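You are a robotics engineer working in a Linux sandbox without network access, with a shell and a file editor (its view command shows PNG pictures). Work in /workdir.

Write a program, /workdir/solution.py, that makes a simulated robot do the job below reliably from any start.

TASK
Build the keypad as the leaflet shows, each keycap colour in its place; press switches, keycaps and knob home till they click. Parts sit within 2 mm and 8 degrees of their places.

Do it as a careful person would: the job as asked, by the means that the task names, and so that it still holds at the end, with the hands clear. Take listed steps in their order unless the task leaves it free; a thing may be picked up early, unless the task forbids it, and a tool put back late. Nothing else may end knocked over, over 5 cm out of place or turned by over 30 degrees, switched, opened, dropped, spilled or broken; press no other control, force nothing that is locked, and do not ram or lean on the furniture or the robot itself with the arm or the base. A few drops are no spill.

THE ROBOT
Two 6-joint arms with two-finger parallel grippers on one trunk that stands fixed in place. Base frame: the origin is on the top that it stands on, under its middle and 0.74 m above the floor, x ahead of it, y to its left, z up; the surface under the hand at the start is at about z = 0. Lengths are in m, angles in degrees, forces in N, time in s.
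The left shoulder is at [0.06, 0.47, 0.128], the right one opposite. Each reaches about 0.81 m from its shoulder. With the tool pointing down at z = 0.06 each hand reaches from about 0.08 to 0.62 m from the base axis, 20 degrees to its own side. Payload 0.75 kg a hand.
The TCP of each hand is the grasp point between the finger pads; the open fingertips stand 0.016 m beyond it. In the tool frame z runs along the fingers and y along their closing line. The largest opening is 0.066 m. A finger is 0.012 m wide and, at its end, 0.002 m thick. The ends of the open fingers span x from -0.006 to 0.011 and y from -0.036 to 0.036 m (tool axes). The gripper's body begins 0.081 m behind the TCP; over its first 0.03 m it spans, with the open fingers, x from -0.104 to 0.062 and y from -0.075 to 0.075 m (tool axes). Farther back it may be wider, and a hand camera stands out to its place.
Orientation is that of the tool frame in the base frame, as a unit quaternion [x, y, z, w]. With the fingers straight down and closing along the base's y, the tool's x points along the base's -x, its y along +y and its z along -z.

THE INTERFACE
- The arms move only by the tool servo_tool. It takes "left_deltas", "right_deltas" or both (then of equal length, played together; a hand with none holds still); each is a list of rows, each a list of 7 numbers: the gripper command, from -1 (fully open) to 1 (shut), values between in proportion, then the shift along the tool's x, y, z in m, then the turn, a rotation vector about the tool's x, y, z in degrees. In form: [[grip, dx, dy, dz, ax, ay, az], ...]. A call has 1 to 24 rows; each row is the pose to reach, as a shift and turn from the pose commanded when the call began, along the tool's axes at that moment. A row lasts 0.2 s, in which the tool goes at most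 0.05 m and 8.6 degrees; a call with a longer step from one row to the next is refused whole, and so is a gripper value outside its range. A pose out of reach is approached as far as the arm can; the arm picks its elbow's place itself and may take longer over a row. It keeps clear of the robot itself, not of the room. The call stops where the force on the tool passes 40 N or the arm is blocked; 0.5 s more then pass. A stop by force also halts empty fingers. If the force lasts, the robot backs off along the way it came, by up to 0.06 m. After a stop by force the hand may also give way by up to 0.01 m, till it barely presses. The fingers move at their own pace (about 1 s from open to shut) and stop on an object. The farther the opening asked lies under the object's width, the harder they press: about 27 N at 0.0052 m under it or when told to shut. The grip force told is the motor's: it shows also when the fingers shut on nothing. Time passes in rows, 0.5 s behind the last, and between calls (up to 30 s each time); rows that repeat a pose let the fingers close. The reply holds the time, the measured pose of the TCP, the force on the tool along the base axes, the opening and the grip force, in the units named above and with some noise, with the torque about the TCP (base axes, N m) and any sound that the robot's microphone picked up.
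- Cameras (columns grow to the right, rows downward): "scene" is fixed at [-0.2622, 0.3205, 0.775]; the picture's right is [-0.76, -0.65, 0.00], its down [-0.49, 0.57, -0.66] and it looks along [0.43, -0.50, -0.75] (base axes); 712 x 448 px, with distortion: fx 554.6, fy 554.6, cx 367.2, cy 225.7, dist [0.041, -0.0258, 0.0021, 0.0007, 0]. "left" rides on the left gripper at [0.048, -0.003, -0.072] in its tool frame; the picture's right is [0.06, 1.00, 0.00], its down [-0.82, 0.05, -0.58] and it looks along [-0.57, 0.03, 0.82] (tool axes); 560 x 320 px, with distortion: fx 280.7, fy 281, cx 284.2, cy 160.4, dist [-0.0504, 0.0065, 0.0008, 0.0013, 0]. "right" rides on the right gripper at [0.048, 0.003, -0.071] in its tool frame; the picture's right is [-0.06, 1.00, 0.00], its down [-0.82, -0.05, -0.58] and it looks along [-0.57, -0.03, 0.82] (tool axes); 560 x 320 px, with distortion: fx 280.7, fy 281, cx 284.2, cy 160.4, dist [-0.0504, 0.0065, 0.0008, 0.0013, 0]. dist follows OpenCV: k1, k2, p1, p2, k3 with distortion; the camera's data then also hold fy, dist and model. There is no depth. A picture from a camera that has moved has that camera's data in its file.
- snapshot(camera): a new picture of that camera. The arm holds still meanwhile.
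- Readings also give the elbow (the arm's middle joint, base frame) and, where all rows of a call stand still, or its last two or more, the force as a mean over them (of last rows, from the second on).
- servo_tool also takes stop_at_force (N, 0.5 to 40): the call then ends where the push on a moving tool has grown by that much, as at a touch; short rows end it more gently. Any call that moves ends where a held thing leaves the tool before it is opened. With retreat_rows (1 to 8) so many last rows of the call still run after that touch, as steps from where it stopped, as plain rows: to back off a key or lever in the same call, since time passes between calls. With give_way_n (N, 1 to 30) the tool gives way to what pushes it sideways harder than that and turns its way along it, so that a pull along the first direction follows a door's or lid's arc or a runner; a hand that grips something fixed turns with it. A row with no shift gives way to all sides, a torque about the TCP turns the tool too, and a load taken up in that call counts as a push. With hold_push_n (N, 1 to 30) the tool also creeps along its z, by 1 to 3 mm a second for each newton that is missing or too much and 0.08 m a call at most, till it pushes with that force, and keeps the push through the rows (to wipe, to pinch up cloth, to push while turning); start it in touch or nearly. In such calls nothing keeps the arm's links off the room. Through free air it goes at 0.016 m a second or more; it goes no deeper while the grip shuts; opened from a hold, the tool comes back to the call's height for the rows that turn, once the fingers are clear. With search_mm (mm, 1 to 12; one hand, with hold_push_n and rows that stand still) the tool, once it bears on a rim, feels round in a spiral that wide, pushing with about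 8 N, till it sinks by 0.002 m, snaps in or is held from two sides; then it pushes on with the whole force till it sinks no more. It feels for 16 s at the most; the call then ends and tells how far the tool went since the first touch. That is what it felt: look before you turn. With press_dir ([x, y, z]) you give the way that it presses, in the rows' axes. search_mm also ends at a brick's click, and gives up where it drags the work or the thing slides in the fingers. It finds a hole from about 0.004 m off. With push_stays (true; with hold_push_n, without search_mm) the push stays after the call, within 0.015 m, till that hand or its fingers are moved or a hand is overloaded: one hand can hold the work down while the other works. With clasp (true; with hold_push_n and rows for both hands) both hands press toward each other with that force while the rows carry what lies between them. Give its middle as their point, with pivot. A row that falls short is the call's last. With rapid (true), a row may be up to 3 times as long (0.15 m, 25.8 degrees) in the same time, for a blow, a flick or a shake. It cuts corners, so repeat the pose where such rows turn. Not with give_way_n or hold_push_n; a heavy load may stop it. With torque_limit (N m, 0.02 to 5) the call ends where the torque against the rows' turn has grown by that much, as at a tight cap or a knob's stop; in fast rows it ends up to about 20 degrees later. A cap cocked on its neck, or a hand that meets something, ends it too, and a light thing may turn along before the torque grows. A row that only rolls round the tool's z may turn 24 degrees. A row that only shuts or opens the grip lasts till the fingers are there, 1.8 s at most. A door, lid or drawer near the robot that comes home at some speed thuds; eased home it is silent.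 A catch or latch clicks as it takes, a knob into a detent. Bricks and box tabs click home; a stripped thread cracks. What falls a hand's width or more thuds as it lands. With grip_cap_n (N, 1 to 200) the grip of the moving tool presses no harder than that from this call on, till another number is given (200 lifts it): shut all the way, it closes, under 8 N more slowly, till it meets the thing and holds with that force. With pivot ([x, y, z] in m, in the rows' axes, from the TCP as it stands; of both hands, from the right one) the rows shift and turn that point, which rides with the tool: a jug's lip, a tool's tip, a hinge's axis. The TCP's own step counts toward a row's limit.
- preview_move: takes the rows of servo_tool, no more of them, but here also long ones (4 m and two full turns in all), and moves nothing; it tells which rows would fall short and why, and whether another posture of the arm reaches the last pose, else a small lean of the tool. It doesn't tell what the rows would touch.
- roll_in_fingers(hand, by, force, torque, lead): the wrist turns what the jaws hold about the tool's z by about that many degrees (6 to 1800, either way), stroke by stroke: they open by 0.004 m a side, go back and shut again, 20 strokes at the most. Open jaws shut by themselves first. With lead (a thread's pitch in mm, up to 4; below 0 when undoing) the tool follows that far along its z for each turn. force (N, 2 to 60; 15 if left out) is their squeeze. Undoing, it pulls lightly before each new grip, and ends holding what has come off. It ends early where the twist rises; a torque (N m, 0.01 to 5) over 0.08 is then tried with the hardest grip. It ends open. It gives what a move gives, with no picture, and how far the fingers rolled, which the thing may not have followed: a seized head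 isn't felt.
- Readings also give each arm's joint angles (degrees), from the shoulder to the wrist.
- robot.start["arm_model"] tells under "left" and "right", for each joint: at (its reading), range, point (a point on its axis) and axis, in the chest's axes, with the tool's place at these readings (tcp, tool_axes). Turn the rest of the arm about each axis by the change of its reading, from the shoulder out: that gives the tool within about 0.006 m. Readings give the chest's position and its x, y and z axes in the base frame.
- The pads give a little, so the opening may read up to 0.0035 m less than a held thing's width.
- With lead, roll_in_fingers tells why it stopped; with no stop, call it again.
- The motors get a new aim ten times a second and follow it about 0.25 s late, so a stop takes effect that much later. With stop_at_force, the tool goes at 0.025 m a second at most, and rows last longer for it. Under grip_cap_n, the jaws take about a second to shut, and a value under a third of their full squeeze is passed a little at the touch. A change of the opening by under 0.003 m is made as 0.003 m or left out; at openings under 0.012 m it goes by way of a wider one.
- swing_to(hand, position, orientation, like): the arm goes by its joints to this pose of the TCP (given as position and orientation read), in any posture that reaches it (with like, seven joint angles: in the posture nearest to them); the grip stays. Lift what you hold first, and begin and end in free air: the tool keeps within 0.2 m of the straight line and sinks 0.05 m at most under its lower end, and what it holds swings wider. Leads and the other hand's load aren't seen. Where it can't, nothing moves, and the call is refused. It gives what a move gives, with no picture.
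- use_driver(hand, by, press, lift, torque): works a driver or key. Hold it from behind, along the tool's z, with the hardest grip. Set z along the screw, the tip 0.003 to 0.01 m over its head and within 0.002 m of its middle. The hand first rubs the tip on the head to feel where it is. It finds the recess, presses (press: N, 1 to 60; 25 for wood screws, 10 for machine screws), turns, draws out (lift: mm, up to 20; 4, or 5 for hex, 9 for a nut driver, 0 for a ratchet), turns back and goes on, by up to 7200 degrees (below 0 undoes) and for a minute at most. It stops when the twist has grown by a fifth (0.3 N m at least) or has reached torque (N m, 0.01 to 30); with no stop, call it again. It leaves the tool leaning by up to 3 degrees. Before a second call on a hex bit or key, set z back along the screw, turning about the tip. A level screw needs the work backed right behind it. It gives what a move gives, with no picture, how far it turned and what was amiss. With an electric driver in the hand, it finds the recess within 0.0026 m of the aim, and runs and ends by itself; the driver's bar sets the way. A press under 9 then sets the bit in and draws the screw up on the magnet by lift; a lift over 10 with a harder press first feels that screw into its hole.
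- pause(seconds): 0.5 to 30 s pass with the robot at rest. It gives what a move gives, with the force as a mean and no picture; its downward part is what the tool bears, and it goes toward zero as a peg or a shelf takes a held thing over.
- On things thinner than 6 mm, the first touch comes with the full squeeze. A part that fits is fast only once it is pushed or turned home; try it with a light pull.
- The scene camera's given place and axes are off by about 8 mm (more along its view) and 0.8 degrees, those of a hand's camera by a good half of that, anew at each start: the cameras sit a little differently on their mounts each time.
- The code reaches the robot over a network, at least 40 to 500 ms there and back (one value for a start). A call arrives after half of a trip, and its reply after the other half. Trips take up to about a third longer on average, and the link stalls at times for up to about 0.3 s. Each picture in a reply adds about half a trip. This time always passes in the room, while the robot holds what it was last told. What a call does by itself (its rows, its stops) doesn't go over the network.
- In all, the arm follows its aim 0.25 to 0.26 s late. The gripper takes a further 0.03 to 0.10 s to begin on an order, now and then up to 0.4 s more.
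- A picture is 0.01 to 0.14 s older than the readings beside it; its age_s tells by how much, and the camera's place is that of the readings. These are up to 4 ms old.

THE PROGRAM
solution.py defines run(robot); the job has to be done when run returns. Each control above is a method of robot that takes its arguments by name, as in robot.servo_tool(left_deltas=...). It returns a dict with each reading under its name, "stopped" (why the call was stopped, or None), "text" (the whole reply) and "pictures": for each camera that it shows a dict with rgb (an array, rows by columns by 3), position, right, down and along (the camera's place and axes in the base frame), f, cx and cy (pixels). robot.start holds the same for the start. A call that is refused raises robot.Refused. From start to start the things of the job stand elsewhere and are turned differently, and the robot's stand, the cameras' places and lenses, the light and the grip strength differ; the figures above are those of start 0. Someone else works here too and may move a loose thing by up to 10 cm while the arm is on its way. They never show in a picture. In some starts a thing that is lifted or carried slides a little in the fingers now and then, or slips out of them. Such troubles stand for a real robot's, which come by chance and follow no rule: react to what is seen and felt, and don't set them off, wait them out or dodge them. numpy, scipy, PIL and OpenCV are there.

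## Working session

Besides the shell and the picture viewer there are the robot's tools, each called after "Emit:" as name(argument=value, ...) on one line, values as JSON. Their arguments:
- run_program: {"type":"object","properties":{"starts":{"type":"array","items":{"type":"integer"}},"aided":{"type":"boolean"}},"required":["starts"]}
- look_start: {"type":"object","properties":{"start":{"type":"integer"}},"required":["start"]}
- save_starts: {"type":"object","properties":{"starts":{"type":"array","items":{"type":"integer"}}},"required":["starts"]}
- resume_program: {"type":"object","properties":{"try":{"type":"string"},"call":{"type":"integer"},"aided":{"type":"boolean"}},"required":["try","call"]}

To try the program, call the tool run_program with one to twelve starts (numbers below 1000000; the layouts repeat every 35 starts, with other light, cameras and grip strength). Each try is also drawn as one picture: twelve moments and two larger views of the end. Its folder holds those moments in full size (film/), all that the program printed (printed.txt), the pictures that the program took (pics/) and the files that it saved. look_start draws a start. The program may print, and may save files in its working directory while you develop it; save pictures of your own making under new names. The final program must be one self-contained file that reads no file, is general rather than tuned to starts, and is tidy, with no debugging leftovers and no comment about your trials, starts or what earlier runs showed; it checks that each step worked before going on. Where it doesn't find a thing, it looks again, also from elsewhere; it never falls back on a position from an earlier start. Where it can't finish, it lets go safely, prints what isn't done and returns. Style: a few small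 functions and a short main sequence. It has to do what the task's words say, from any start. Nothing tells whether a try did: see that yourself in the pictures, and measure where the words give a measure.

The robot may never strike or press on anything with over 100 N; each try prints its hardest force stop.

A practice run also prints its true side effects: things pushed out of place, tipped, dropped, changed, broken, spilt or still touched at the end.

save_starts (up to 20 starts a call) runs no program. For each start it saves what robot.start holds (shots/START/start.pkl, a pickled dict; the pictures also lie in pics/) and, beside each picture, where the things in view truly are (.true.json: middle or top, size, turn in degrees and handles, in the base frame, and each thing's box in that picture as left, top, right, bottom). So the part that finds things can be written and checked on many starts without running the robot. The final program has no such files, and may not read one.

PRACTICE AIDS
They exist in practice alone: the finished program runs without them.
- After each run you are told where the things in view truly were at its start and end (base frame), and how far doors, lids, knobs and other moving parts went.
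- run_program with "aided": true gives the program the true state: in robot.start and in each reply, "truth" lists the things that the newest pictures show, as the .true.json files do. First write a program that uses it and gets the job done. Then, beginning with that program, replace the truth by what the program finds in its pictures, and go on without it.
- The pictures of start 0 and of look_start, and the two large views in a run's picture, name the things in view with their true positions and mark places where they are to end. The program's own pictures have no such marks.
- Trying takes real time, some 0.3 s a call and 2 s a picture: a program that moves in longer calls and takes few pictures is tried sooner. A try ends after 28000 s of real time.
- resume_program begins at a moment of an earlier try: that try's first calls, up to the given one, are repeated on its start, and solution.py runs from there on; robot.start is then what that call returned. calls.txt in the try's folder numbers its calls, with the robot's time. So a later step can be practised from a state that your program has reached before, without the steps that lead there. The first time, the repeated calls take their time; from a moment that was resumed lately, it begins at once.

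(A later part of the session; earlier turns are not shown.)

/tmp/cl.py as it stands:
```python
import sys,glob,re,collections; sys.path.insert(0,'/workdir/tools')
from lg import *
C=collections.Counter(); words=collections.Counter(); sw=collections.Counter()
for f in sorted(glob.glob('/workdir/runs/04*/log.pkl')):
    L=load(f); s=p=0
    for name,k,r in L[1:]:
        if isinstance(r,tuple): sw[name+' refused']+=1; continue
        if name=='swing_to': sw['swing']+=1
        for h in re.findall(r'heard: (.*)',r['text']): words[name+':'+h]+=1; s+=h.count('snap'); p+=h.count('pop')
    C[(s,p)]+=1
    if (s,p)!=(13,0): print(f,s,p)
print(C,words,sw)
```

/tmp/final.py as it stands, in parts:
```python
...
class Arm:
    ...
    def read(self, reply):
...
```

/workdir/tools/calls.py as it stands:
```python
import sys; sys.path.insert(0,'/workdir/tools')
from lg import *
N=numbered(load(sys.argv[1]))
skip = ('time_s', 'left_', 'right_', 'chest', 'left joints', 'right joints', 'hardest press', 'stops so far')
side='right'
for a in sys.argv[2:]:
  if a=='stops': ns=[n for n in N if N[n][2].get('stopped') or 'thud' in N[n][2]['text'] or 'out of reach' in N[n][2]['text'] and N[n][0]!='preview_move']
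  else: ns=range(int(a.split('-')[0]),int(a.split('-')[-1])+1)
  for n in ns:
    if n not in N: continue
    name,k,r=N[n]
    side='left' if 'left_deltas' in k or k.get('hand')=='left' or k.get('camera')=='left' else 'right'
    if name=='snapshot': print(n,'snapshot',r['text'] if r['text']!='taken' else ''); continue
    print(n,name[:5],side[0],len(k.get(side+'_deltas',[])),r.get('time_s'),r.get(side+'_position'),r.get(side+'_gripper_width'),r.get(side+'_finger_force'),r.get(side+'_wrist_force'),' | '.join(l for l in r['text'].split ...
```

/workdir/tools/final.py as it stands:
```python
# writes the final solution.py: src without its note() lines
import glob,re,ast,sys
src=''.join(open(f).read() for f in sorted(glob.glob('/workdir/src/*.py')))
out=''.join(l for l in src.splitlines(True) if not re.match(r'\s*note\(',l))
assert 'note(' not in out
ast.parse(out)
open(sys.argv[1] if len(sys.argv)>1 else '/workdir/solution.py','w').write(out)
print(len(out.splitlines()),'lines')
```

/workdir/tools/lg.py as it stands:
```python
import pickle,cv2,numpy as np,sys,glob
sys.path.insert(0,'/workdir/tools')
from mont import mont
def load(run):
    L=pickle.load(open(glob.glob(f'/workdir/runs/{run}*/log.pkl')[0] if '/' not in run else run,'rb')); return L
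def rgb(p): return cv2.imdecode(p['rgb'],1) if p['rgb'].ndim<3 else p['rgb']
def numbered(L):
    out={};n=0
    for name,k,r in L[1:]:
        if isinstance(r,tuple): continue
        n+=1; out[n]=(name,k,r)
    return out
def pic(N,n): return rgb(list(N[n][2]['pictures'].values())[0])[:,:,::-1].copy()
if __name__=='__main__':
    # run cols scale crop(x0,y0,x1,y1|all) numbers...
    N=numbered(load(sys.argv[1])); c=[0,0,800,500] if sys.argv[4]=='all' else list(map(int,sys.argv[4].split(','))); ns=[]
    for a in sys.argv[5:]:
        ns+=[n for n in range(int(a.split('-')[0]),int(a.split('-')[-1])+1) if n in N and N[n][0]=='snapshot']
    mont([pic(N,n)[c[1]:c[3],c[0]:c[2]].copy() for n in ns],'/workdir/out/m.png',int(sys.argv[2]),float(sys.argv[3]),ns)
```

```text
start 245: the program ran to its end; ended at 1676 s after 1052 calls; force stops 0; side effects: none; picture: runs/048_start245/film.png
truly, at the start (base frame, m): keypad case middle [0.204, 0.176, 0.016], turned -168.0 degrees; key switch middle [0.192, -0.215, 0.008], turned -46.0 degrees; red keycap middle [0.264, -0.404, 0.005], turned 129.0 degrees; key switch middle [0.106, -0.096, 0.008], turned -104.0 degrees; yellow keycap middle [0.029, -0.323, 0.005], turned -45.0 degrees; key switch middle [0.236, 0.025, 0.008], turned 14.0 degrees; green keycap middle [0.107, -0.322, 0.005], turned -168.0 degrees; key switch middle [0.263, -0.258, 0.008], turned 113.0 degrees; blue keycap middle [0.187, -0.147, 0.005], turned -125.0 degrees; key switch middle [0.193, -0.094, 0.008], turned -43.0 degrees; white keycap middle [0.336, -0.213, 0.005], turned 56.0 degrees; key switch middle [0.252, -0.072, 0.008], turned -30.0 degrees; purple keycap middle [0.232, -0.114, 0.005], turned 154.0 degrees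; volume knob middle [0.221, -0.353, 0.008], turned 14.0 degrees; keypad leaflet middle [0.504, -0.097, 0.133], turned -87.0 degrees; brass thumb nut middle [0.345, 0.27, 0.007], turned -90.0 degrees
truly, at the end (base frame, m): keypad case middle [0.204, 0.177, 0.016], turned -168.0 degrees; key switch middle [0.22, 0.201, 0.021], turned -78.0 degrees; red keycap middle [0.253, 0.167, 0.03], turned 12.0 degrees; key switch middle [0.196, 0.196, 0.021], turned 102.0 degrees; yellow keycap middle [0.228, 0.162, 0.03], turned 102.0 degrees; green keycap middle [0.204, 0.157, 0.03], turned -167.0 degrees; key switch middle [0.244, 0.206, 0.021], turned -78.0 degrees; blue keycap middle [0.244, 0.206, 0.03], turned 102.0 degrees; white keycap middle [0.22, 0.201, 0.03], turned 12.0 degrees; purple keycap middle [0.196, 0.196, 0.03], turned 102.0 degrees; volume knob middle [0.16, 0.178, 0.029], turned -124.0 degrees; black sleeve middle [0.288, 0.335, 0.01], turned 90.0 degrees; brass thumb nut middle [0.345, 0.33, 0.007], turned -90.0 degrees; clock leaflet middle [0.517, 0.51, 0.133], turned -90.0 degrees; round buzzer middle [0.233, 0.335, 0.006], turned -90.0 degrees; black sleeve middle [0.288, 0.28, 0.01], turned 90.0 degrees
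.04] [-0.6 -2.7  4.6]
1010 1604.1 PLAN knob left -8.00 1.22 None 0.00
1016 1617.2 confirm 0.82 [ 1.98 -0.25  0.36] knob
1018 1619.8 confirm 0.80 [-0.14 -0.17  0.21] knob
1020 1624.3 line [-1.2  -0.07 -1.45]
1022 1627.3 line [-1.02  0.8  -1.18]
1024 1630.6 line [ 0.45  0.37 -0.09]
1026 1633.6 grasp [ 1.6  -1.72 -1.3 ] rpy [0.42 0.42 0.23] 25.40
1028 1635.1 hold 0.84 [-0.34 -0.07 -0.15] rpy [-0.   -0.12 -0.  ] 25.40
1032 1643.4 hold 0.96 [-0.22 -0.03 -0.19] rpy [ 0.02 -0.09 -0.  ] 25.40
1032 1643.4 case [203.47 176.71   0.07] rpy [  -0.      0.06 -168.44]
1034 1645.7 hold 0.95 [-0.19 -0.03 -0.15] rpy [ 0.03 -0.14 -0.  ] 24.80
1034 1645.7 case [203.41 176.41   0.07] rpy [  -0.      0.07 -168.32]
1036 1649.8 line [-0.22 -1.38  0.6 ]
1038 1653.3 line [-0.63  1.24  0.5 ]
1040 1656.9 line [ 0.12 -0.67  1.76]
1042 1659.6 hold 0.65 [-0.33  0.01 -0.05] rpy [ 0.08 -0.22 -0.  ] 24.80
1042 1659.6 case [203.57 176.51   0.07] rpy [  -0.      0.07 -168.22]
1042 1659.6 down [ 1.06 -0.17 26.74] [ 1.2 -1.7  6.5] 0 True
1043 1661.9   push 8 [ 3.2 -0.9 11.4] True 0.05 0.12
1044 1663.2   push 13 [ 2.7 -3.9 20. ] True 0.45 0.14
1045 1664.5   push 18 [ 3.3 -0.7 20.9] True 0.75 0.25
1046 1665.8   push 23 [ 5.3 -5.6 20.3] True 5.78 0.25
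1047 1667.0 pressed 1
1050 1670.7 first 1
1050 1670.7 SEATED knob 1
................................................................................................................................................................................................................................................................................................................................................................................................................................................................................................................................................................................................................................................................................................................................................................................................................................................................................................................................................................................................................................................................................................................................................................................................................................................

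start 204: the program ran to its end; ended at 788 s after 607 calls; force stops 0; side effects: none; picture: runs/048_start204/film.png
truly, at the start (base frame, m): keypad case middle [0.037, -0.291, 0.016], turned -110.0 degrees; key switch middle [0.269, 0.086, 0.008], turned -176.0 degrees; red keycap middle [0.324, -0.192, 0.005], turned -68.0 degrees; key switch middle [0.2, -0.176, 0.008], turned -59.0 degrees; yellow keycap middle [0.225, -0.115, 0.005], turned -23.0 degrees; key switch middle [0.285, -0.084, 0.008], turned -44.0 degrees; green keycap middle [0.315, -0.348, 0.005], turned -40.0 degrees; key switch middle [0.231, 0.059, 0.008], turned 123.0 degrees; blue keycap middle [0.337, -0.289, 0.005], turned 62.0 degrees; key switch middle [0.133, 0.116, 0.008], turned 13.0 degrees; white keycap middle [0.238, 0.017, 0.005], turned 54.0 degrees; key switch middle [0.38, -0.176, 0.008], turned -19.0 degrees; purple keycap middle [0.263, -0.176, 0.005], turned 139.0 degrees; volume knob middle [0.378, -0.402, 0.008], turned -132.0 degrees; gold cover plate middle [0.373, 0.51, 0.014], turned -88.0 degrees; cover rest middle [0.373, 0.51, 0.006], turned -90.0 degrees
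truly, at the end (base frame, m): keypad case middle [0.077, -0.29, 0.016], turned -134.0 degrees; red keycap middle [0.124, -0.271, 0.03], turned -44.0 degrees; yellow keycap middle [0.106, -0.289, 0.03], turned -45.0 degrees; blue keycap middle [0.095, -0.243, 0.03], turned 46.0 degrees; key switch middle [0.06, -0.279, 0.021], turned 136.0 degrees; purple keycap middle [0.06, -0.279, 0.03], turned 137.0 degrees; volume knob middle [0.041, -0.313, 0.029], turned -99.0 degrees; gold cover plate middle [0.373, 0.51, 0.014], turned -88.0 degrees; cover rest middle [0.373, 0.51, 0.006], turned -90.0 degrees; clock base middle [0.253, 0.51, 0.024], turned -90.0 degrees; black sleeve middle [0.338, 0.335, 0.01], turned 90.0 degrees; round buzzer middle [0.283, 0.335, 0.006], turned -90.0 degrees; brass thumb nut middle [0.395, 0.33, 0.007], turned -90.0 degrees; black sleeve middle [0.338, 0.28, 0.01], turned 90.0 degrees; clock leaflet middle [0.567, 0.51, 0.133], turned -90.0 degrees; brass thumb nut middle [0.395, 0.27, 0.007], turned -90.0 degrees
y [  -0.02    0.   -131.61]
 568  740.1 down [-0.11  0.21 26.62] [ 2.5 -1.7 11.3] 0 True
 569  742.0   push 8 [-4.8  2.  15.2] True 1.74 0.47
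 570  742.8 pressed 1
 573  746.1 first 1
 573  746.1 SEATED purple keycap 1
 578  746.1 PLAN knob right -29.00 2.45 None 0.00
 581  751.3 confirm 0.92 [-0.15 -0.12  0.53] knob
 583  752.9 confirm 0.93 [ 0.02 -0.11  0.25] knob
 585  756.8 line [ 0.25 -0.54 -0.49]
 587  760.1 grasp [-0.17 -0.76 -0.22] rpy [ 0.07 -0.36  0.03] 25.50
 589  761.5 hold 0.95 [ 0.79  0.08 -0.  ] rpy [-0.03  0.12 -0.  ] 25.50
 592  766.0 hold 1.00 [0.8  0.09 0.01] rpy [-0.03  0.15 -0.  ] 25.50
 592  766.0 case [  67.5  -284.8    -0.08] rpy [  -0.01    0.01 -131.75]
 594  767.9 hold 1.00 [0.78 0.09 0.01] rpy [-0.04  0.21 -0.01] 24.80
 594  767.9 case [  67.57 -284.81   -0.08] rpy [  -0.01    0.01 -131.77]
 596  771.4 line [0.08 0.06 0.27]
 598  774.0 hold 1.00 [0.77 0.08 0.03] rpy [-0.05  0.26 -0.01] 24.80
 598  774.0 case [  67.36 -284.68   -0.08] rpy [  -0.01    0.01 -131.81]
 598  774.0 down [ 0.06  0.08 25.26] [-0.4  0.1  1.5] 0 True
 599  776.2   push 8 [-5.   1.1  6.2] True 2.52 0.71
 600  777.6   push 13 [-7.2 -1.4 21.3] True 3.44 0.93
 601  778.9   push 18 [-10.9   2.5  22.2] True 6.53 1.78
 602  779.9 pressed 1
 605  783.2 first 1
 605  783.2 SEATED knob 1
................................................................................................................................................................................................................................................................................................................................................................................................................................................................................................................................................................................................................................................................................................................................................................................................................................................................................................................................................................................................................................................................................................................................................................................................................................................

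start 196: the program ran to its end; ended at 890 s after 663 calls; force stops 0; side effects: none; picture: runs/048_start196/film.png
truly, at the start (base frame, m): keypad case middle [0.311, 0.009, 0.016], turned -92.0 degrees; key switch middle [0.327, -0.318, 0.008], turned -45.0 degrees; red keycap middle [0.219, -0.414, 0.005], turned 144.0 degrees; key switch middle [0.222, -0.2, 0.008], turned -174.0 degrees; yellow keycap middle [0.353, -0.124, 0.005], turned -45.0 degrees; key switch middle [0.102, 0.09, 0.008], turned 77.0 degrees; green keycap middle [0.231, -0.338, 0.005], turned -151.0 degrees; blue keycap middle [0.173, -0.238, 0.005], turned -112.0 degrees; key switch middle [0.118, -0.221, 0.008], turned -146.0 degrees; white keycap middle [0.191, -0.491, 0.005], turned 92.0 degrees; key switch middle [0.126, 0.055, 0.008], turned -6.0 degrees; purple keycap middle [0.214, -0.246, 0.005], turned -105.0 degrees; volume knob middle [0.193, -0.084, 0.008], turned -177.0 degrees; blue timer module middle [0.233, 0.21, 0.006], turned -82.0 degrees; brass thumb nut middle [0.345, 0.22, 0.007], turned -90.0 degrees; black sleeve middle [0.288, 0.23, 0.01], turned 90.0 degrees
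truly, at the end (base frame, m): keypad case middle [0.31, 0.006, 0.016], turned -91.0 degrees; key switch middle [0.331, 0.027, 0.021], turned 179.0 degrees; red keycap middle [0.331, 0.052, 0.03], turned 89.0 degrees; key switch middle [0.33, 0.002, 0.021], turned -1.0 degrees; yellow keycap middle [0.331, 0.027, 0.03], turned 179.0 degrees; key switch middle [0.291, 0.028, 0.021], turned 89.0 degrees; green keycap middle [0.33, 0.002, 0.03], turned 89.0 degrees; key switch middle [0.29, 0.003, 0.021], turned -2.0 degrees; blue keycap middle [0.291, 0.053, 0.03], turned 89.0 degrees; key switch middle [0.331, 0.052, 0.021], turned 88.0 degrees; white keycap middle [0.291, 0.028, 0.03], turned -1.0 degrees; key switch middle [0.291, 0.053, 0.021], turned -92.0 degrees; purple keycap middle [0.29, 0.003, 0.03], turned -91.0 degrees; volume knob middle [0.299, -0.036, 0.029], turned 162.0 degrees; clock leaflet middle [0.517, 0.46, 0.133], turned -90.0 degrees; black sleeve middle [0.288, 0.285, 0.01], turned 90.0 degrees
 624  835.1 first 1
 624  835.1 SEATED purple keycap 1
 624  835.1 PLAN knob right 0.00 0.26 None 0.00
 627  838.7 confirm None None None
 630  842.4 confirm None None None
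 630  842.4 LOST knob
 633  845.6 found knob 0.39 [211.55  -3.57]
 634  849.0 PLAN knob right 0.00 0.82 None 0.00
 637  854.1 confirm 0.84 [-1.09  0.02 -0.94] knob
 639  855.9 confirm 0.86 [ 0.02 -0.12 -0.09] knob
 641  859.8 line [-0.38 -0.25 -0.45]
 643  863.0 grasp [ 0.34  0.57 -0.22] rpy [-0.16 -0.12  0.04] 25.10
 645  864.4 hold 0.77 [ 0.95 -0.05  0.39] rpy [ 0.04 -0.11 -0.  ] 25.10
 648  867.0 hold 0.92 [ 0.91 -0.04  0.48] rpy [ 0.08 -0.07  0.01] 25.10
 648  867.0 case [316.63  10.24  -0.01] rpy [  0.06   0.   -90.28]
 650  868.9 hold 0.83 [ 0.85 -0.01  0.65] rpy [ 0.08 -0.1   0.01] 24.60
 650  868.9 case [316.63  10.22  -0.02] rpy [  0.06   0.   -90.22]
 652  872.5 line [0.13 0.27 0.63]
 654  875.0 hold 0.88 [ 0.93 -0.02  0.57] rpy [0.12 0.14 0.01] 24.60
 654  875.0 case [316.55  10.19  -0.02] rpy [  0.05   0.   -90.2 ]
 654  875.0 down [ 0.84 -0.1  30.62] [-1.4  0.   9.9] 0 True
 655  876.9   push 8 [2.3 4.  5.3] True 3.72 0.25
 656  878.4   push 13 [ 4.   6.4 12.1] True 8.42 0.44
 657  880.0   push 18 [ 1.9  2.2 16.6] True 9.19 0.13
 658  881.4 pressed 1
 661  884.6 first 1
 661  884.6 SEATED knob 1
................................................................................................................................................................................................................................................................................................................................................................................................................................................................................................................................................................................................................................................................................................................................................................................................................................................................................................................................................................................................................................................................................................................................................................................................................................................

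start 214: the program ran to its end; ended at 1119 s after 770 calls; force stops 0; side effects: none; picture: runs/048_start214/film.png
truly, at the start (base frame, m): keypad case middle [0.245, -0.143, 0.016], turned -174.0 degrees; key switch middle [0.145, -0.132, 0.008], turned 104.0 degrees; red keycap middle [0.371, -0.085, 0.005], turned 107.0 degrees; key switch middle [0.442, -0.039, 0.008], turned -109.0 degrees; yellow keycap middle [0.386, -0.3, 0.005], turned 136.0 degrees; key switch middle [0.332, 0.159, 0.008], turned 39.0 degrees; green keycap middle [0.235, -0.267, 0.005], turned 65.0 degrees; key switch middle [0.318, 0.067, 0.008], turned 138.0 degrees; blue keycap middle [0.346, -0.157, 0.005], turned -160.0 degrees; key switch middle [0.178, -0.009, 0.008], turned 60.0 degrees; white keycap middle [0.367, -0.236, 0.005], turned -140.0 degrees; key switch middle [0.256, -0.042, 0.008], turned -96.0 degrees; purple keycap middle [0.445, -0.289, 0.005], turned 18.0 degrees; volume knob middle [0.379, -0.426, 0.008], turned 175.0 degrees; gold cover plate middle [0.423, 0.51, 0.014], turned -88.0 degrees; cover rest middle [0.423, 0.51, 0.006], turned -90.0 degrees
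truly, at the end (base frame, m): keypad case middle [0.244, -0.144, 0.016], turned -175.0 degrees; key switch middle [0.267, -0.162, 0.021], turned 6.0 degrees; red keycap middle [0.292, -0.16, 0.03], turned 95.0 degrees; key switch middle [0.289, -0.12, 0.021], turned 94.0 degrees; yellow keycap middle [0.267, -0.162, 0.03], turned 95.0 degrees; key switch middle [0.239, -0.124, 0.021], turned -175.0 degrees; green keycap middle [0.242, -0.164, 0.03], turned 4.0 degrees; key switch middle [0.264, -0.122, 0.021], turned 5.0 degrees; blue keycap middle [0.289, -0.12, 0.03], turned -85.0 degrees; key switch middle [0.242, -0.164, 0.021], turned 5.0 degrees; white keycap middle [0.264, -0.122, 0.03], turned -175.0 degrees; key switch middle [0.292, -0.16, 0.021], turned -175.0 degrees; purple keycap middle [0.239, -0.124, 0.03], turned -85.0 degrees; volume knob middle [0.202, -0.137, 0.029], turned -140.0 degrees; clock base middle [0.303, 0.51, 0.024], turned -90.0 degrees; gold cover plate middle [0.423, 0.51, 0.014], turned -88.0 degrees
0.4  -0.31 -0.28]
 725 1046.0 case [ 243.79 -140.37   -0.45] rpy [  -0.01   -0.04 -174.66]
 727 1050.5 line [-0.63  0.4   1.11]
 729 1053.7 line [-1.08 -1.36 -1.51]
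 731 1056.9 line [-0.12  0.5   0.71]
 734 1062.5 pulled 16.70 0.00 False
 735 1063.5 SEATED purple keycap 0
 735 1063.5 MEND knob
 741 1072.6 case [ 243.79 -140.55   -0.46] rpy [  -0.01   -0.04 -174.7 ]
 741 1072.6 SOCKET (np.float64(0.85), np.int64(49), 'knob', array([-0.18, -0.04, -5.93, -0.7 , -0.23, -0.  ])) (np.float64(0.58), np.int64(34), 'knob', array([-0.1 , -0.12, -5.29, -1.34, -4.47, -0.05]))
 743 1077.3 first 0
 744 1077.3 case [ 243.64 -140.54   -0.46] rpy [  -0.01   -0.04 -174.8 ]
 747 1083.5 line [-0.08 -0.98 -0.41]
 749 1087.5   push 8 [ 1.3  6.8 16.6] True 0.01 0.20
 750 1088.7   push 13 [ 3.2  8.5 21.7] True 0.19 0.23
 751 1089.9   push 18 [ 2.3  4.4 21.7] True 0.08 0.18
 752 1091.1   push 23 [ 4.2  8.2 27.7] True 0.14 0.25
 753 1092.3   push 28 [ 3.9  8.1 30.4] True 0.23 0.25
 754 1093.5 tapped 0 [ 0.39 -0.07  0.98] rpy [-0.03 -0.16  0.22]
 758 1096.9 case [ 243.64 -140.33   -0.46] rpy [  -0.01   -0.04 -174.86]
 760 1101.6 line [0.74 0.94 0.4 ]
 762 1105.0 line [-0.42 -0.25  0.24]
 765 1111.1 pulled 25.80 0.00 False
 766 1112.3 SEATED knob 0
Not done: stopped by Stuck('a part has not clicked home')
................................................................................................................................................................................................................................................................................................................................................................................................................................................................................................................................................................................................................................................................................................................................................................................................................................................................................................................................................................................................................................................................................................................................................................................................................................................

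start 211: the program ran to its end; ended at 1220 s after 730 calls; force stops 0; side effects: none; picture: runs/048_start211/film.png
truly, at the start (base frame, m): keypad case middle [0.198, -0.243, 0.016], turned -177.0 degrees; key switch middle [0.181, 0.031, 0.008], turned 92.0 degrees; red keycap middle [0.18, -0.152, 0.005], turned -151.0 degrees; key switch middle [0.262, -0.094, 0.008], turned -135.0 degrees; yellow keycap middle [0.068, -0.226, 0.005], turned -83.0 degrees; key switch middle [0.11, -0.003, 0.008], turned 136.0 degrees; green keycap middle [0.255, -0.158, 0.005], turned 140.0 degrees; key switch middle [0.225, -0.025, 0.008], turned -35.0 degrees; blue keycap middle [0.255, -0.352, 0.005], turned -78.0 degrees; key switch middle [0.062, -0.074, 0.008], turned 40.0 degrees; white keycap middle [0.119, -0.143, 0.005], turned -29.0 degrees; key switch middle [0.073, -0.175, 0.008], turned 139.0 degrees; purple keycap middle [0.155, -0.344, 0.005], turned -142.0 degrees; volume knob middle [0.277, -0.034, 0.008], turned -74.0 degrees; clock leaflet middle [0.517, 0.46, 0.133], turned -90.0 degrees; gold cover plate middle [0.323, 0.46, 0.014], turned -88.0 degrees
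truly, at the end (base frame, m): keypad case middle [0.197, -0.244, 0.016], turned -176.0 degrees; key switch middle [0.194, -0.265, 0.021], turned -176.0 degrees; red keycap middle [0.244, -0.261, 0.03], turned -86.0 degrees; yellow keycap middle [0.219, -0.263, 0.03], turned -85.0 degrees; green keycap middle [0.194, -0.265, 0.03], turned 94.0 degrees; blue keycap middle [0.241, -0.221, 0.03], turned 0.0 degrees; key switch middle [0.191, -0.225, 0.021], turned 95.0 degrees; white keycap middle [0.216, -0.223, 0.03], turned 4.0 degrees; purple keycap middle [0.191, -0.225, 0.03], turned -175.0 degrees; volume knob middle [0.154, -0.238, 0.029], turned -54.0 degrees; gold cover plate middle [0.323, 0.46, 0.014], turned -88.0 degrees; cover rest middle [0.323, 0.46, 0.006], turned -90.0 degrees; clock leaflet middle [0.517, 0.46, 0.133], turned -90.0 degrees; clock base middle [0.203, 0.46, 0.024], turned -90.0 degrees; black sleeve middle [0.288, 0.285, 0.01], turned 90.0 degrees; brass thumb nut middle [0.345, 0.28, 0.007], turned -90.0 degrees
.28
 686 1144.6   push 18 [ 4.   7.4 24. ] True -0.02 0.31
 687 1146.0   push 23 [ 4.1  7.9 29.8] True 0.13 0.35
 688 1147.2 tapped 0 [-0.4  -0.1   0.59] rpy [-0.41 -0.29  0.19]
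 692 1151.2 case [ 203.79 -242.79   -0.25] rpy [   0.04    0.03 -176.84]
 694 1156.5 line [-0.21  0.29  0.38]
 697 1162.2 pulled 16.60 0.00 False
 698 1163.6 SEATED purple keycap 0
 698 1163.6 MEND knob
 704 1173.8 case [ 204.01 -242.85   -0.27] rpy [   0.04    0.03 -176.91]
 704 1173.8 SOCKET (np.float64(0.67), np.int64(44), 'knob', array([-0.18, -0.07, -6.02, -1.11, -0.1 , -0.  ])) (np.float64(0.66), np.int64(36), 'knob', array([-0.87,  0.38, -4.16,  1.52, -3.95,  0.09]))
 706 1179.2 first 0
 707 1179.2 case [ 204.06 -243.04   -0.26] rpy [   0.04    0.03 -176.9 ]
 710 1186.5 line [ 0.06  0.49 -0.13]
 712 1191.0   push 8 [ 0.2  2.4 16.5] True -0.00 0.01
 713 1192.3   push 13 [ 1.7  4.6 25.1] True -0.04 0.12
 714 1193.8   push 18 [ 2.8  4.5 29.3] True 0.11 0.17
 715 1195.2   push 23 [ 2.6  8.6 33.2] True 0.05 0.30
 716 1196.5 tapped 0 [-0.77 -0.44  0.71] rpy [ 0.03 -0.35 -0.04]
 720 1200.5 case [ 204.02 -243.05   -0.26] rpy [   0.04    0.03 -176.89]
 722 1205.8 line [-0.23  0.23 -0.02]
 725 1211.3 pulled 25.90 8.00 False
 726 1212.7 SEATED knob 0
Not done: stopped by Stuck('a part has not clicked home')
................................................................................................................................................................................................................................................................................................................................................................................................................................................................................................................................................................................................................................................................................................................................................................................................................................................................................................................................................................................................................................................................................................................................................................................................................................................

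start 207: the program ran to its end; ended at 1530 s after 1056 calls; force stops 0; side effects: none; picture: runs/048_start207/film.png
truly, at the start (base frame, m): keypad case middle [0.134, -0.007, 0.016], turned -119.0 degrees; key switch middle [0.215, -0.218, 0.008], turned 134.0 degrees; red keycap middle [0.249, -0.134, 0.005], turned 109.0 degrees; key switch middle [0.271, 0.089, 0.008], turned 99.0 degrees; yellow keycap middle [0.334, -0.071, 0.005], turned -25.0 degrees; key switch middle [0.399, -0.003, 0.008], turned -52.0 degrees; green keycap middle [0.334, 0.013, 0.005], turned 26.0 degrees; key switch middle [0.37, -0.263, 0.008], turned -118.0 degrees; blue keycap middle [0.295, -0.163, 0.005], turned 59.0 degrees; key switch middle [0.35, 0.066, 0.008], turned -168.0 degrees; white keycap middle [0.291, -0.332, 0.005], turned -103.0 degrees; key switch middle [0.208, 0.116, 0.008], turned -176.0 degrees; purple keycap middle [0.208, -0.29, 0.005], turned -174.0 degrees; volume knob middle [0.351, -0.2, 0.008], turned 79.0 degrees; keypad leaflet middle [0.553, -0.246, 0.133], turned -94.0 degrees; blue timer module middle [0.283, 0.26, 0.006], turned -82.0 degrees
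truly, at the end (base frame, m): keypad case middle [0.135, -0.008, 0.016], turned -118.0 degrees; red keycap middle [0.175, 0.023, 0.03], turned 62.0 degrees; yellow keycap middle [0.163, 0.001, 0.03], turned -120.0 degrees; key switch middle [0.116, -0.002, 0.021], turned 62.0 degrees; green keycap middle [0.151, -0.021, 0.03], turned 62.0 degrees; key switch middle [0.163, 0.001, 0.021], turned -119.0 degrees; blue keycap middle [0.14, 0.042, 0.03], turned -28.0 degrees; white keycap middle [0.128, 0.02, 0.03], turned -29.0 degrees; key switch middle [0.151, -0.021, 0.021], turned -118.0 degrees; purple keycap middle [0.116, -0.002, 0.03], turned -28.0 degrees; volume knob middle [0.106, -0.04, 0.029], turned 89.0 degrees; gold cover plate middle [0.373, 0.51, 0.014], turned -88.0 degrees; cover rest middle [0.373, 0.51, 0.006], turned -90.0 degrees; black sleeve middle [0.338, 0.335, 0.01], turned 90.0 degrees; round buzzer middle [0.283, 0.335, 0.006], turned -90.0 degrees; brass thumb nut middle [0.395, 0.33, 0.007], turned -90.0 degrees
-121.43]
1022 1473.2 SOCKET (np.float64(0.38), np.int64(20), 'knob', array([-0.14, -0.61,  2.36,  4.85, -3.57,  0.  ])) (np.float64(0.36), np.int64(17), 'knob', array([ -3.19,   3.96,  -4.37, -10.48,  20.04,   0.34]))
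1023 1477.0 PLAN knob right -29.00 2.99 None 0.00
1029 1488.7 confirm 0.59 [-0.63 -0.54  0.76] knob
1031 1490.4 confirm 0.57 [-0.15 -0.14  0.21] knob
1033 1494.7 line [ 0.39 -1.17  0.28]
1035 1498.0 grasp [ 2.15 -0.03 -0.46] rpy [-0.3   0.34 -0.05] 25.50
1037 1499.5 hold 0.62 [ 0.42 -0.13  0.41] rpy [ 0.01  0.06 -0.  ] 25.50
1040 1503.5 hold 0.62 [ 0.42 -0.15  0.47] rpy [ 0.    0.07 -0.  ] 25.50
1040 1503.5 case [135.87  -5.62  -0.34] rpy [   0.18    0.11 -121.5 ]
1042 1505.3 hold 0.62 [ 0.41 -0.16  0.47] rpy [-0.    0.09 -0.01] 24.80
1042 1505.3 case [135.61  -5.53  -0.34] rpy [   0.18    0.11 -121.53]
1044 1509.2 line [-0.07  0.58  3.95]
1046 1511.9 hold 0.62 [ 0.4  -0.17  0.45] rpy [-0.01  0.13 -0.01] 24.80
1046 1511.9 case [136.03  -5.45  -0.34] rpy [   0.19    0.11 -121.54]
1046 1511.9 down [-0.66  0.49 28.32] [-1.  -0.6  7.3] 0 True
1047 1514.3   push 8 [-2.6  4.   6.8] True 5.46 2.35
1048 1516.2   push 13 [-3.5  2.6 15. ] True 8.66 3.08
1049 1517.8   push 18 [-6.1  7.  18.2] True 12.18 4.64
1050 1519.3 pressed 1
1053 1522.8 first 1
1053 1522.8 SEATED knob 1
................................................................................................................................................................................................................................................................................................................................................................................................................................................................................................................................................................................................................................................................................................................................................................................................................................................................................................................................................................................................................................................................................................................................................................................................................................................

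start 188: the program ran to its end; ended at 682 s after 516 calls; force stops 0; side effects: none; picture: runs/048_start188/film.png
truly, at the start (base frame, m): keypad case middle [0.215, -0.334, 0.016], turned -36.0 degrees; key switch middle [0.105, -0.045, 0.008], turned -143.0 degrees; red keycap middle [0.412, -0.25, 0.005], turned 19.0 degrees; key switch middle [0.374, -0.209, 0.008], turned 0.0 degrees; yellow keycap middle [0.24, -0.14, 0.005], turned -131.0 degrees; key switch middle [0.265, -0.03, 0.008], turned -113.0 degrees; green keycap middle [0.319, -0.425, 0.005], turned -142.0 degrees; key switch middle [0.331, 0.163, 0.008], turned 81.0 degrees; blue keycap middle [0.208, -0.047, 0.005], turned 135.0 degrees; key switch middle [0.241, 0.073, 0.008], turned 177.0 degrees; white keycap middle [0.321, -0.145, 0.005], turned 76.0 degrees; key switch middle [0.3, 0.026, 0.008], turned -75.0 degrees; purple keycap middle [0.364, -0.103, 0.005], turned 108.0 degrees; volume knob middle [0.312, -0.075, 0.008], turned -34.0 degrees; clock leaflet middle [0.567, 0.51, 0.133], turned -90.0 degrees; gold cover plate middle [0.373, 0.51, 0.014], turned -88.0 degrees
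truly, at the end (base frame, m): keypad case middle [0.215, -0.334, 0.016], turned -36.0 degrees; red keycap middle [0.189, -0.291, 0.03], turned -36.0 degrees; yellow keycap middle [0.209, -0.306, 0.03], turned 144.0 degrees; key switch middle [0.189, -0.291, 0.021], turned -126.0 degrees; green keycap middle [0.23, -0.32, 0.03], turned 144.0 degrees; blue keycap middle [0.166, -0.324, 0.03], turned 145.0 degrees; white keycap middle [0.186, -0.338, 0.03], turned 55.0 degrees; purple keycap middle [0.206, -0.353, 0.03], turned 54.0 degrees; volume knob middle [0.243, -0.367, 0.029], turned -55.0 degrees; gold cover plate middle [0.373, 0.51, 0.014], turned -88.0 degrees; cover rest middle [0.373, 0.51, 0.006], turned -90.0 degrees; brass thumb nut middle [0.395, 0.33, 0.007], turned -90.0 degrees; black sleeve middle [0.338, 0.28, 0.01], turned 90.0 degrees; brass thumb nut middle [0.395, 0.27, 0.007], turned -90.0 degrees; blue timer module middle [0.283, 0.26, 0.006], turned -82.0 degrees; clock leaflet middle [0.567, 0.51, 0.133], turned -90.0 degrees
  push 13 [-0.6  1.8 14.8] True 0.68 0.16
 481  635.2 pressed 1
 484  638.7 first 1
 484  638.7 SEATED purple keycap 1
 486  638.7 PLAN knob right 0.00 0.29 None 0.00
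 489  644.5 confirm 0.58 [-1.47  0.85  0.14] knob
 491  646.2 confirm 0.76 [-0.09  0.12  0.03] knob
 493  650.6 line [-0.24 -0.15 -0.36]
 495  653.5 grasp [ 0.95 -0.51 -0.29] rpy [0.09 0.11 0.01] 25.70
 497  655.0 hold 0.86 [-0.2  -0.09  0.01] rpy [-0.05 -0.22 -0.  ] 25.70
 500  659.5 hold 0.92 [-0.01 -0.13 -0.3 ] rpy [-0.02 -0.28  0.  ] 25.70
 500  659.5 case [ 207.87 -327.02   -0.36] rpy [ -0.06  -0.02 -34.1 ]
 502  661.7 hold 0.87 [ 0.01 -0.15 -0.41] rpy [-0.   -0.23  0.  ] 25.00
 502  661.7 case [ 207.52 -326.9    -0.36] rpy [ -0.06  -0.03 -34.18]
 504  665.6 line [-0.01  0.66  0.46]
 506  668.3 SLID 0.85 [-0.83  0.16  0.74] rpy [0.16 2.93 0.04]
 506  668.3 hold 0.85 [-0.83  0.16  0.74] rpy [0.16 2.93 0.04] 25.00
 506  668.3 case [ 207.27 -326.82   -0.37] rpy [ -0.05  -0.02 -34.23]
 506  668.3 down [-0.43  0.19 26.54] [3.3 1.6 2.6] 0 True
 507  670.5   push 8 [3.2 2.6 7.5] True 1.71 0.29
 508  671.8   push 13 [3.8 4.2 9.4] True 3.77 0.41
 509  673.2   push 18 [ 5.   1.8 22.4] True 4.06 0.38
 510  674.5   push 23 [ 6.8  2.7 20.7] True 5.55 0.53
 511  675.5 pressed 1
 514  679.0 first 1
 514  679.0 SEATED knob 1
................................................................................................................................................................................................................................................................................................................................................................................................................................................................................................................................................................................................................................................................................................................................................................................................................................................................................................................................................................................................................................................................................................................................................................................................................................................
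```

```bash
cd /workdir && cp -r src /tmp/src_048; python tools/sum.py 048 | sed 's/MEND([a-z]* *[a-z]*@[0-9]*)/M/g' | cut -c1-900; sed -i 's#runs/04\*#runs/048*#' /tmp/cl.py; python /tmp/cl.py; grep -h "  push" runs/048*/printed.txt | awk '{print $NF}' | sort -n | awk '{a[NR]=$1} END{print NR, a[int(NR/2)], a[int(NR*.9)], a[int(NR*.99)], a[NR]}'; python tools/calls.py 048_start286 stops | grep -v "left the tool" | cut -c1-250
```

```text
048_start188  oooo+++++++++++++ <71 swi0''''dp=1 <102 swi0''dp=1 <128 swi-8''dp=1 <159 swi-8''dp=1 <195 swi-29''dp'T=1 <235 swi-35>'''' <267 swi0''dp=1 <293 red0''dp=1 <319 yel0''''dp=1 <349 gre0''dp=1 <385 blu-8''dp=1 <422 whi-8''dp=1 <458 pur0''dp=1 <486 kno0''sdp=1
048_start196  oooo+++++++++++++ <72 swi-15'''''dp=1 <104 swi-8'''dp=1 <133 swi0''''dp=1 <176 swiL-8ooooo BLOCKED(@224) <224 swiL-15''dp=1 <251 swiL-22''''dp=1 <280 swi43>' <315 swi0'''dp=1 <350 red-15''dp=1 <378 yel-8'''dp=1 <407 gre0''dp=1 <433 blu-8''dp'T'''U <488 blu-8>SS <518 blu-15'''dp=1 <563 whi-8''dp=1 <591 pur0'''''dp=1 <624 kno0 LOST(knob@630)+ <634 kno0''dp=1
048_start204  oooo+++++++++++++ <65 swi-29'''dp=1 SLIDE(switch right@94)'ooo <135 swi-15''dp=1 <167 swi-22''d'dp=1 <199 swi-22''dp=1 <225 swi-29''''''''dp=1 <262 swiL-15>ooooo' <318 swi-35 LOST(switch@333)+ <337 swi-35''dp=1 <368 red-8''dp=1 <393 yel-15' LOST(yellow keycap@404)+ <408 yel-15'''dp=1 <436 gre-22''dp=1 <462 blu-15' ABORT(False@476) <477 blu-14>SS <492 blu-22'''dp=1 <520 whi-29''dp=1 <546 pur-35'''dp=1 <578 kno-29''dp=1
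048_start207  oooo+++++++++++++ <72 swi-8'''dp=1 <99 swi-8''''dp=1 <128 swi-15''d''dps'T=1 <175 swiL-15ooooo'''dp'T=1 <246 swiL-22'''''dp''T=1 <292 swi-22''''d''dp=1 <349 red-8'''''dp=1 <381 yelL-15'''dp=1 <426 greL-15''dp=1 <452 blu-22''''dp=1 <485 whi0>' <504 whiL-22''dp=1 <533 pur0>' SLIPPED(purple keycap@548)e RESCUE(purple keycap@570)'e RESCUE(purple keycap@610)'+ <640 purL-29''''''''dp'T'U <705 purL-27>sSS <727 purL29''d''d'dp=1 <769 kno-22's BLOCKED(@801) <801 kno-15>SS <819 knoL-22''d''d''d'd'd <890 knoL-24>SS <919 knoL-29''''''d''d'''sd'd'''dsSS <1023 kno-29''dp=1
048_start210 oooo+++++++++++++ <65 swiL0ooooo'''=1 <120 swiL0'''''=1 <149 swiL-8 LOST(switch@155)+ <159 swiL0' SLIPPED(None [248.78@168) <168 swiL0''''d'''dp=1 <211 swi0>' <232 swiL-15''d'''''dp'T=1 <288 swi0>' <309 swiL-15''''''d'''d''dp=1 <366 swi-15>' <387 swiL-15''dp=1 <422 red0>' <443 redL-15''''dp=1 <482 yel-29>'' <505 yelL0''''''dp=1 <548 gre-22>' <569 greL-15''''dp=1 <601 bluL-22''dp=1 <628 whi0>' <649 whiL-15''''dp=1 <681 purL-15''dp=1 <707 kno0>' <728 knoL-15''''dp=1 FAKE(13@762) MS'T'U=0 MS''T'U=0 MS'T'U=0 MS'T'U=0 MS'T'U=0 MS'T'U=0 MS'T'U=0 Not done: stopped by Stuck('a part has not clicked home') 
048_start211 oooo+++++++++++++ <71 swi0''=1 <93 swi0''dp=1 <119 swi-8''dp=1 <145 swi-22''dp=1 <170 swi-22'''''dp=1 <201 swi-35>' <222 swi0''''d'=1 <255 red0''dp=1 <281 yel-15' LOST(case@297)ooo <309 yel-14'dp=1 <325 gre0'''dp=1 <353 blu0's'd'dp=1 <387 whi-8'''=1 <415 pur0'''dp=1 <444 kno0'''sd''dp=1 FAKE(13@482) MS'T'U=0 MS'T'''U=0 MS'T'''U=0 MS'T'U=0 MS RESCUE(white keycap@627)' SLIPPED(white keycap@640)S'T'U=0 MS'T'U=0 MS'T'U=0 Not done: stopped by Stuck('a part has not clicked home') 
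048_start214 oooo+++++++++++++ <72 swi0'''=1 <96 swi0''''dp=1 <125 swi0''dp=1 <151 swi-8''''''''dp=1 <195 swi-8'''dps''''dp''T=1 <257 swiL-22ooooo'''''d''d''dp=1 <332 red0''dp=1 <361 yel0''''dp=1 <391 gre0''dp=1 <417 blu0''dp=1 <442 whi0'''dp=1 <471 pur0''''dp=1 <501 kno0''dps'T=1 FAKE(13@541) MS'T'U=0 MS'T'U=0 MS'T'U=0 MS''T''U=0 MS''T''''U=0 MS'T'''U=0 MS'T''U=0 Not done: stopped by Stuck('a part has not clicked home') 
048_start245  oooo+++++++++++++ <80 swiL0ooooo'' SLIPPED(switch [249.88@126)SSe RESCUE(switch left@155)'+ <179 swiL-8' SLIPPED(switch [251.84@192)SSe RESCUE(switch right@221)''e RESCUE(switch right@258)'+ <288 swiL8''''dp=1 <321 swiL-15''''dp=1 <352 swiL-22''dp=1 <379 swi0>'' SLIPPED(switch [308.36@396)e RESCUE(switch right@418)'e RESCUE(switch right@458)'+ <488 swi0>' <507 swiL-15'''''dp=1 <548 swiL-22''''''''d''dp'''T=1 <616 swi-15>'' <639 swiL-15''''''dp'T=1 <697 red0>' <718 redL-15'''''dp=1 <758 yel-29>' <779 yelL0''''''dp=1 <822 gre-22>' <843 greL-15''''dp=1 <875 bluL-22''dp=1 <901 whi0>''' <926 whiL-15'''''dp=1 <960 purL-15''''dp=1 <989 kno0>' <1010 knoL-8''''''dp=1
048_start286 oooo+++++++++++++ <71 swiL-15ooooo''dp'T=1 <142 swiL-8''''dp=1 <171 swiL-8''d'dp=1 <203 swiL-22''''d'dp'T=1 <259 swiL-22'''''''dp=1 <302 swi-22''dp=1 <337 red-22''dp=1 <366 yel-22'''dp=1 <395 gre-15''dp=1 <426 blu-29''''dp=1 <458 whi0>' <478 whiL-8''d'dp=1 <521 pur-8>' <549 purL-8''d'dp=1 <585 kno-15''d''''dp=1 FAKE(13@629) MS''''T''''U=0 MS'T''''U=0 MS'T''U=0 MS'T''U=0 MS''T'''U=0 MS'T'U=0 MS'T''U=0 Not done: stopped by Stuck('a part has not clicked home') 
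048_start321  oooo+++++++++++++ <71 swiL-15ooooo''''''d'''d''dp=1 <156 swiL-8''dp=1 <181 swiL-8'''''dp=1 <215 swiL-22''''''d'dp''dp''''dp''dp <316 swiL-20>SS <339 swiL-8'''''dp=1 <377 swiL-22'''dp=1 <405 swi-22''''d''''d'''d'dp=1 <474 red-22''''''d''dp=1 <520 yel-22'''dp=1 <549 gre-15'''dp=1 <581 blu-29'''dp=1 <611 whi0>' <631 whiL-8''dp=1 <667 pur-8>' <695 purL-8'''dp=1 <726 kno-15''''''d''d'd'dp=1
048_start356 oooo+++++++++++++ <71 swiL-15ooooo''d''dp=1 <138 swiL-8''dp=1 <163 swiL-8''dp=1 <202 swiL-22''''''dp=1 <243 swi-22'''''''dp=1 <289 swi-22'''''d''dp=1 <332 red-22''dp'T=1 <373 yel-22''dp=1 <400 gre-15'' SLIPPED(green keycap@422)SSe RESCUE(green keycap@444)''+ <476 greL-8''''''dp=1 <522 blu-29''''dp=1 <563 whi0>' <583 whiL-8'''s'd''dp=1 <632 pur-8>' <660 purL-8''dp=1 <690 kno-15''''dps'T=1 FAKE(13@740) MS''T'U=0 MS''T'U=0 MS'T'U=0 MS'T''U=0 MS''T'U=0 MS'T''''U=0 MS'T''U=0 Not done: stopped by Stuck('a part has not clicked home') 
048_start391  oooo+++++++++++++ <71 swiL-15ooooo''''''dp=1 <137 swiL-8''''''dp=1 <170 swiL-8' SLIPPED(switch [323.51@187)+ <193 swi-8''''''dp=1 <236 swiL-8'''dp=1 <266 swiL-22'''dp=1 <294 swi-22'''dp=1 <330 red-22''''dp=1 <362 yel-22''dp=1 <389 gre-15'''dp=1 <421 blu-29''dp=1 <449 whi0>' <469 whiL-8''''dp=1 <511 pur-8>' <539 purL-8'''''d''dp=1 <584 kno-15''dp=1
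/workdir/runs/048_start321/log.pkl 14 1
/workdir/runs/048_start356/log.pkl 14 1
Counter({(13, 0): 10, (14, 1): 2}) Counter({'servo_tool:snap': 158, 'servo_tool:pop': 2}) Counter({'swing': 74})
533 0.39 1.98 3.95 5.85
763 servo l 4 1166.8 [0.3682, 0.0117, 0.0503] 0.0004 0.1 [1.3, -0.6, 2.4] stopped in row 4 (left hand): the force on the tool passed its limit at 40 N (the readings are from after the stop); the commanded pose is now the measured one
```

```bash
cd /workdir && python tools/final.py && wc solution.py && awk 'length>120' solution.py | head && grep -n "note(\|pickle\|open(\|print(\|truth\|fake" solution.py; python -c "import ast;ast.parse(open('solution.py').read())"; ls
```

```text
2125 lines
  2125  12459 104768 solution.py
2004:    def reopen(self, name, xy):
2043:            self.reopen(part.name, xy)
2101:                self.reopen(name, xy)
2124:        print("Not done:", *(name + "," for name, _ in job.bench.open_steps()), "stopped by", repr(reason))
out
pics
runs
shots
solution.py
src
start0
tools
```

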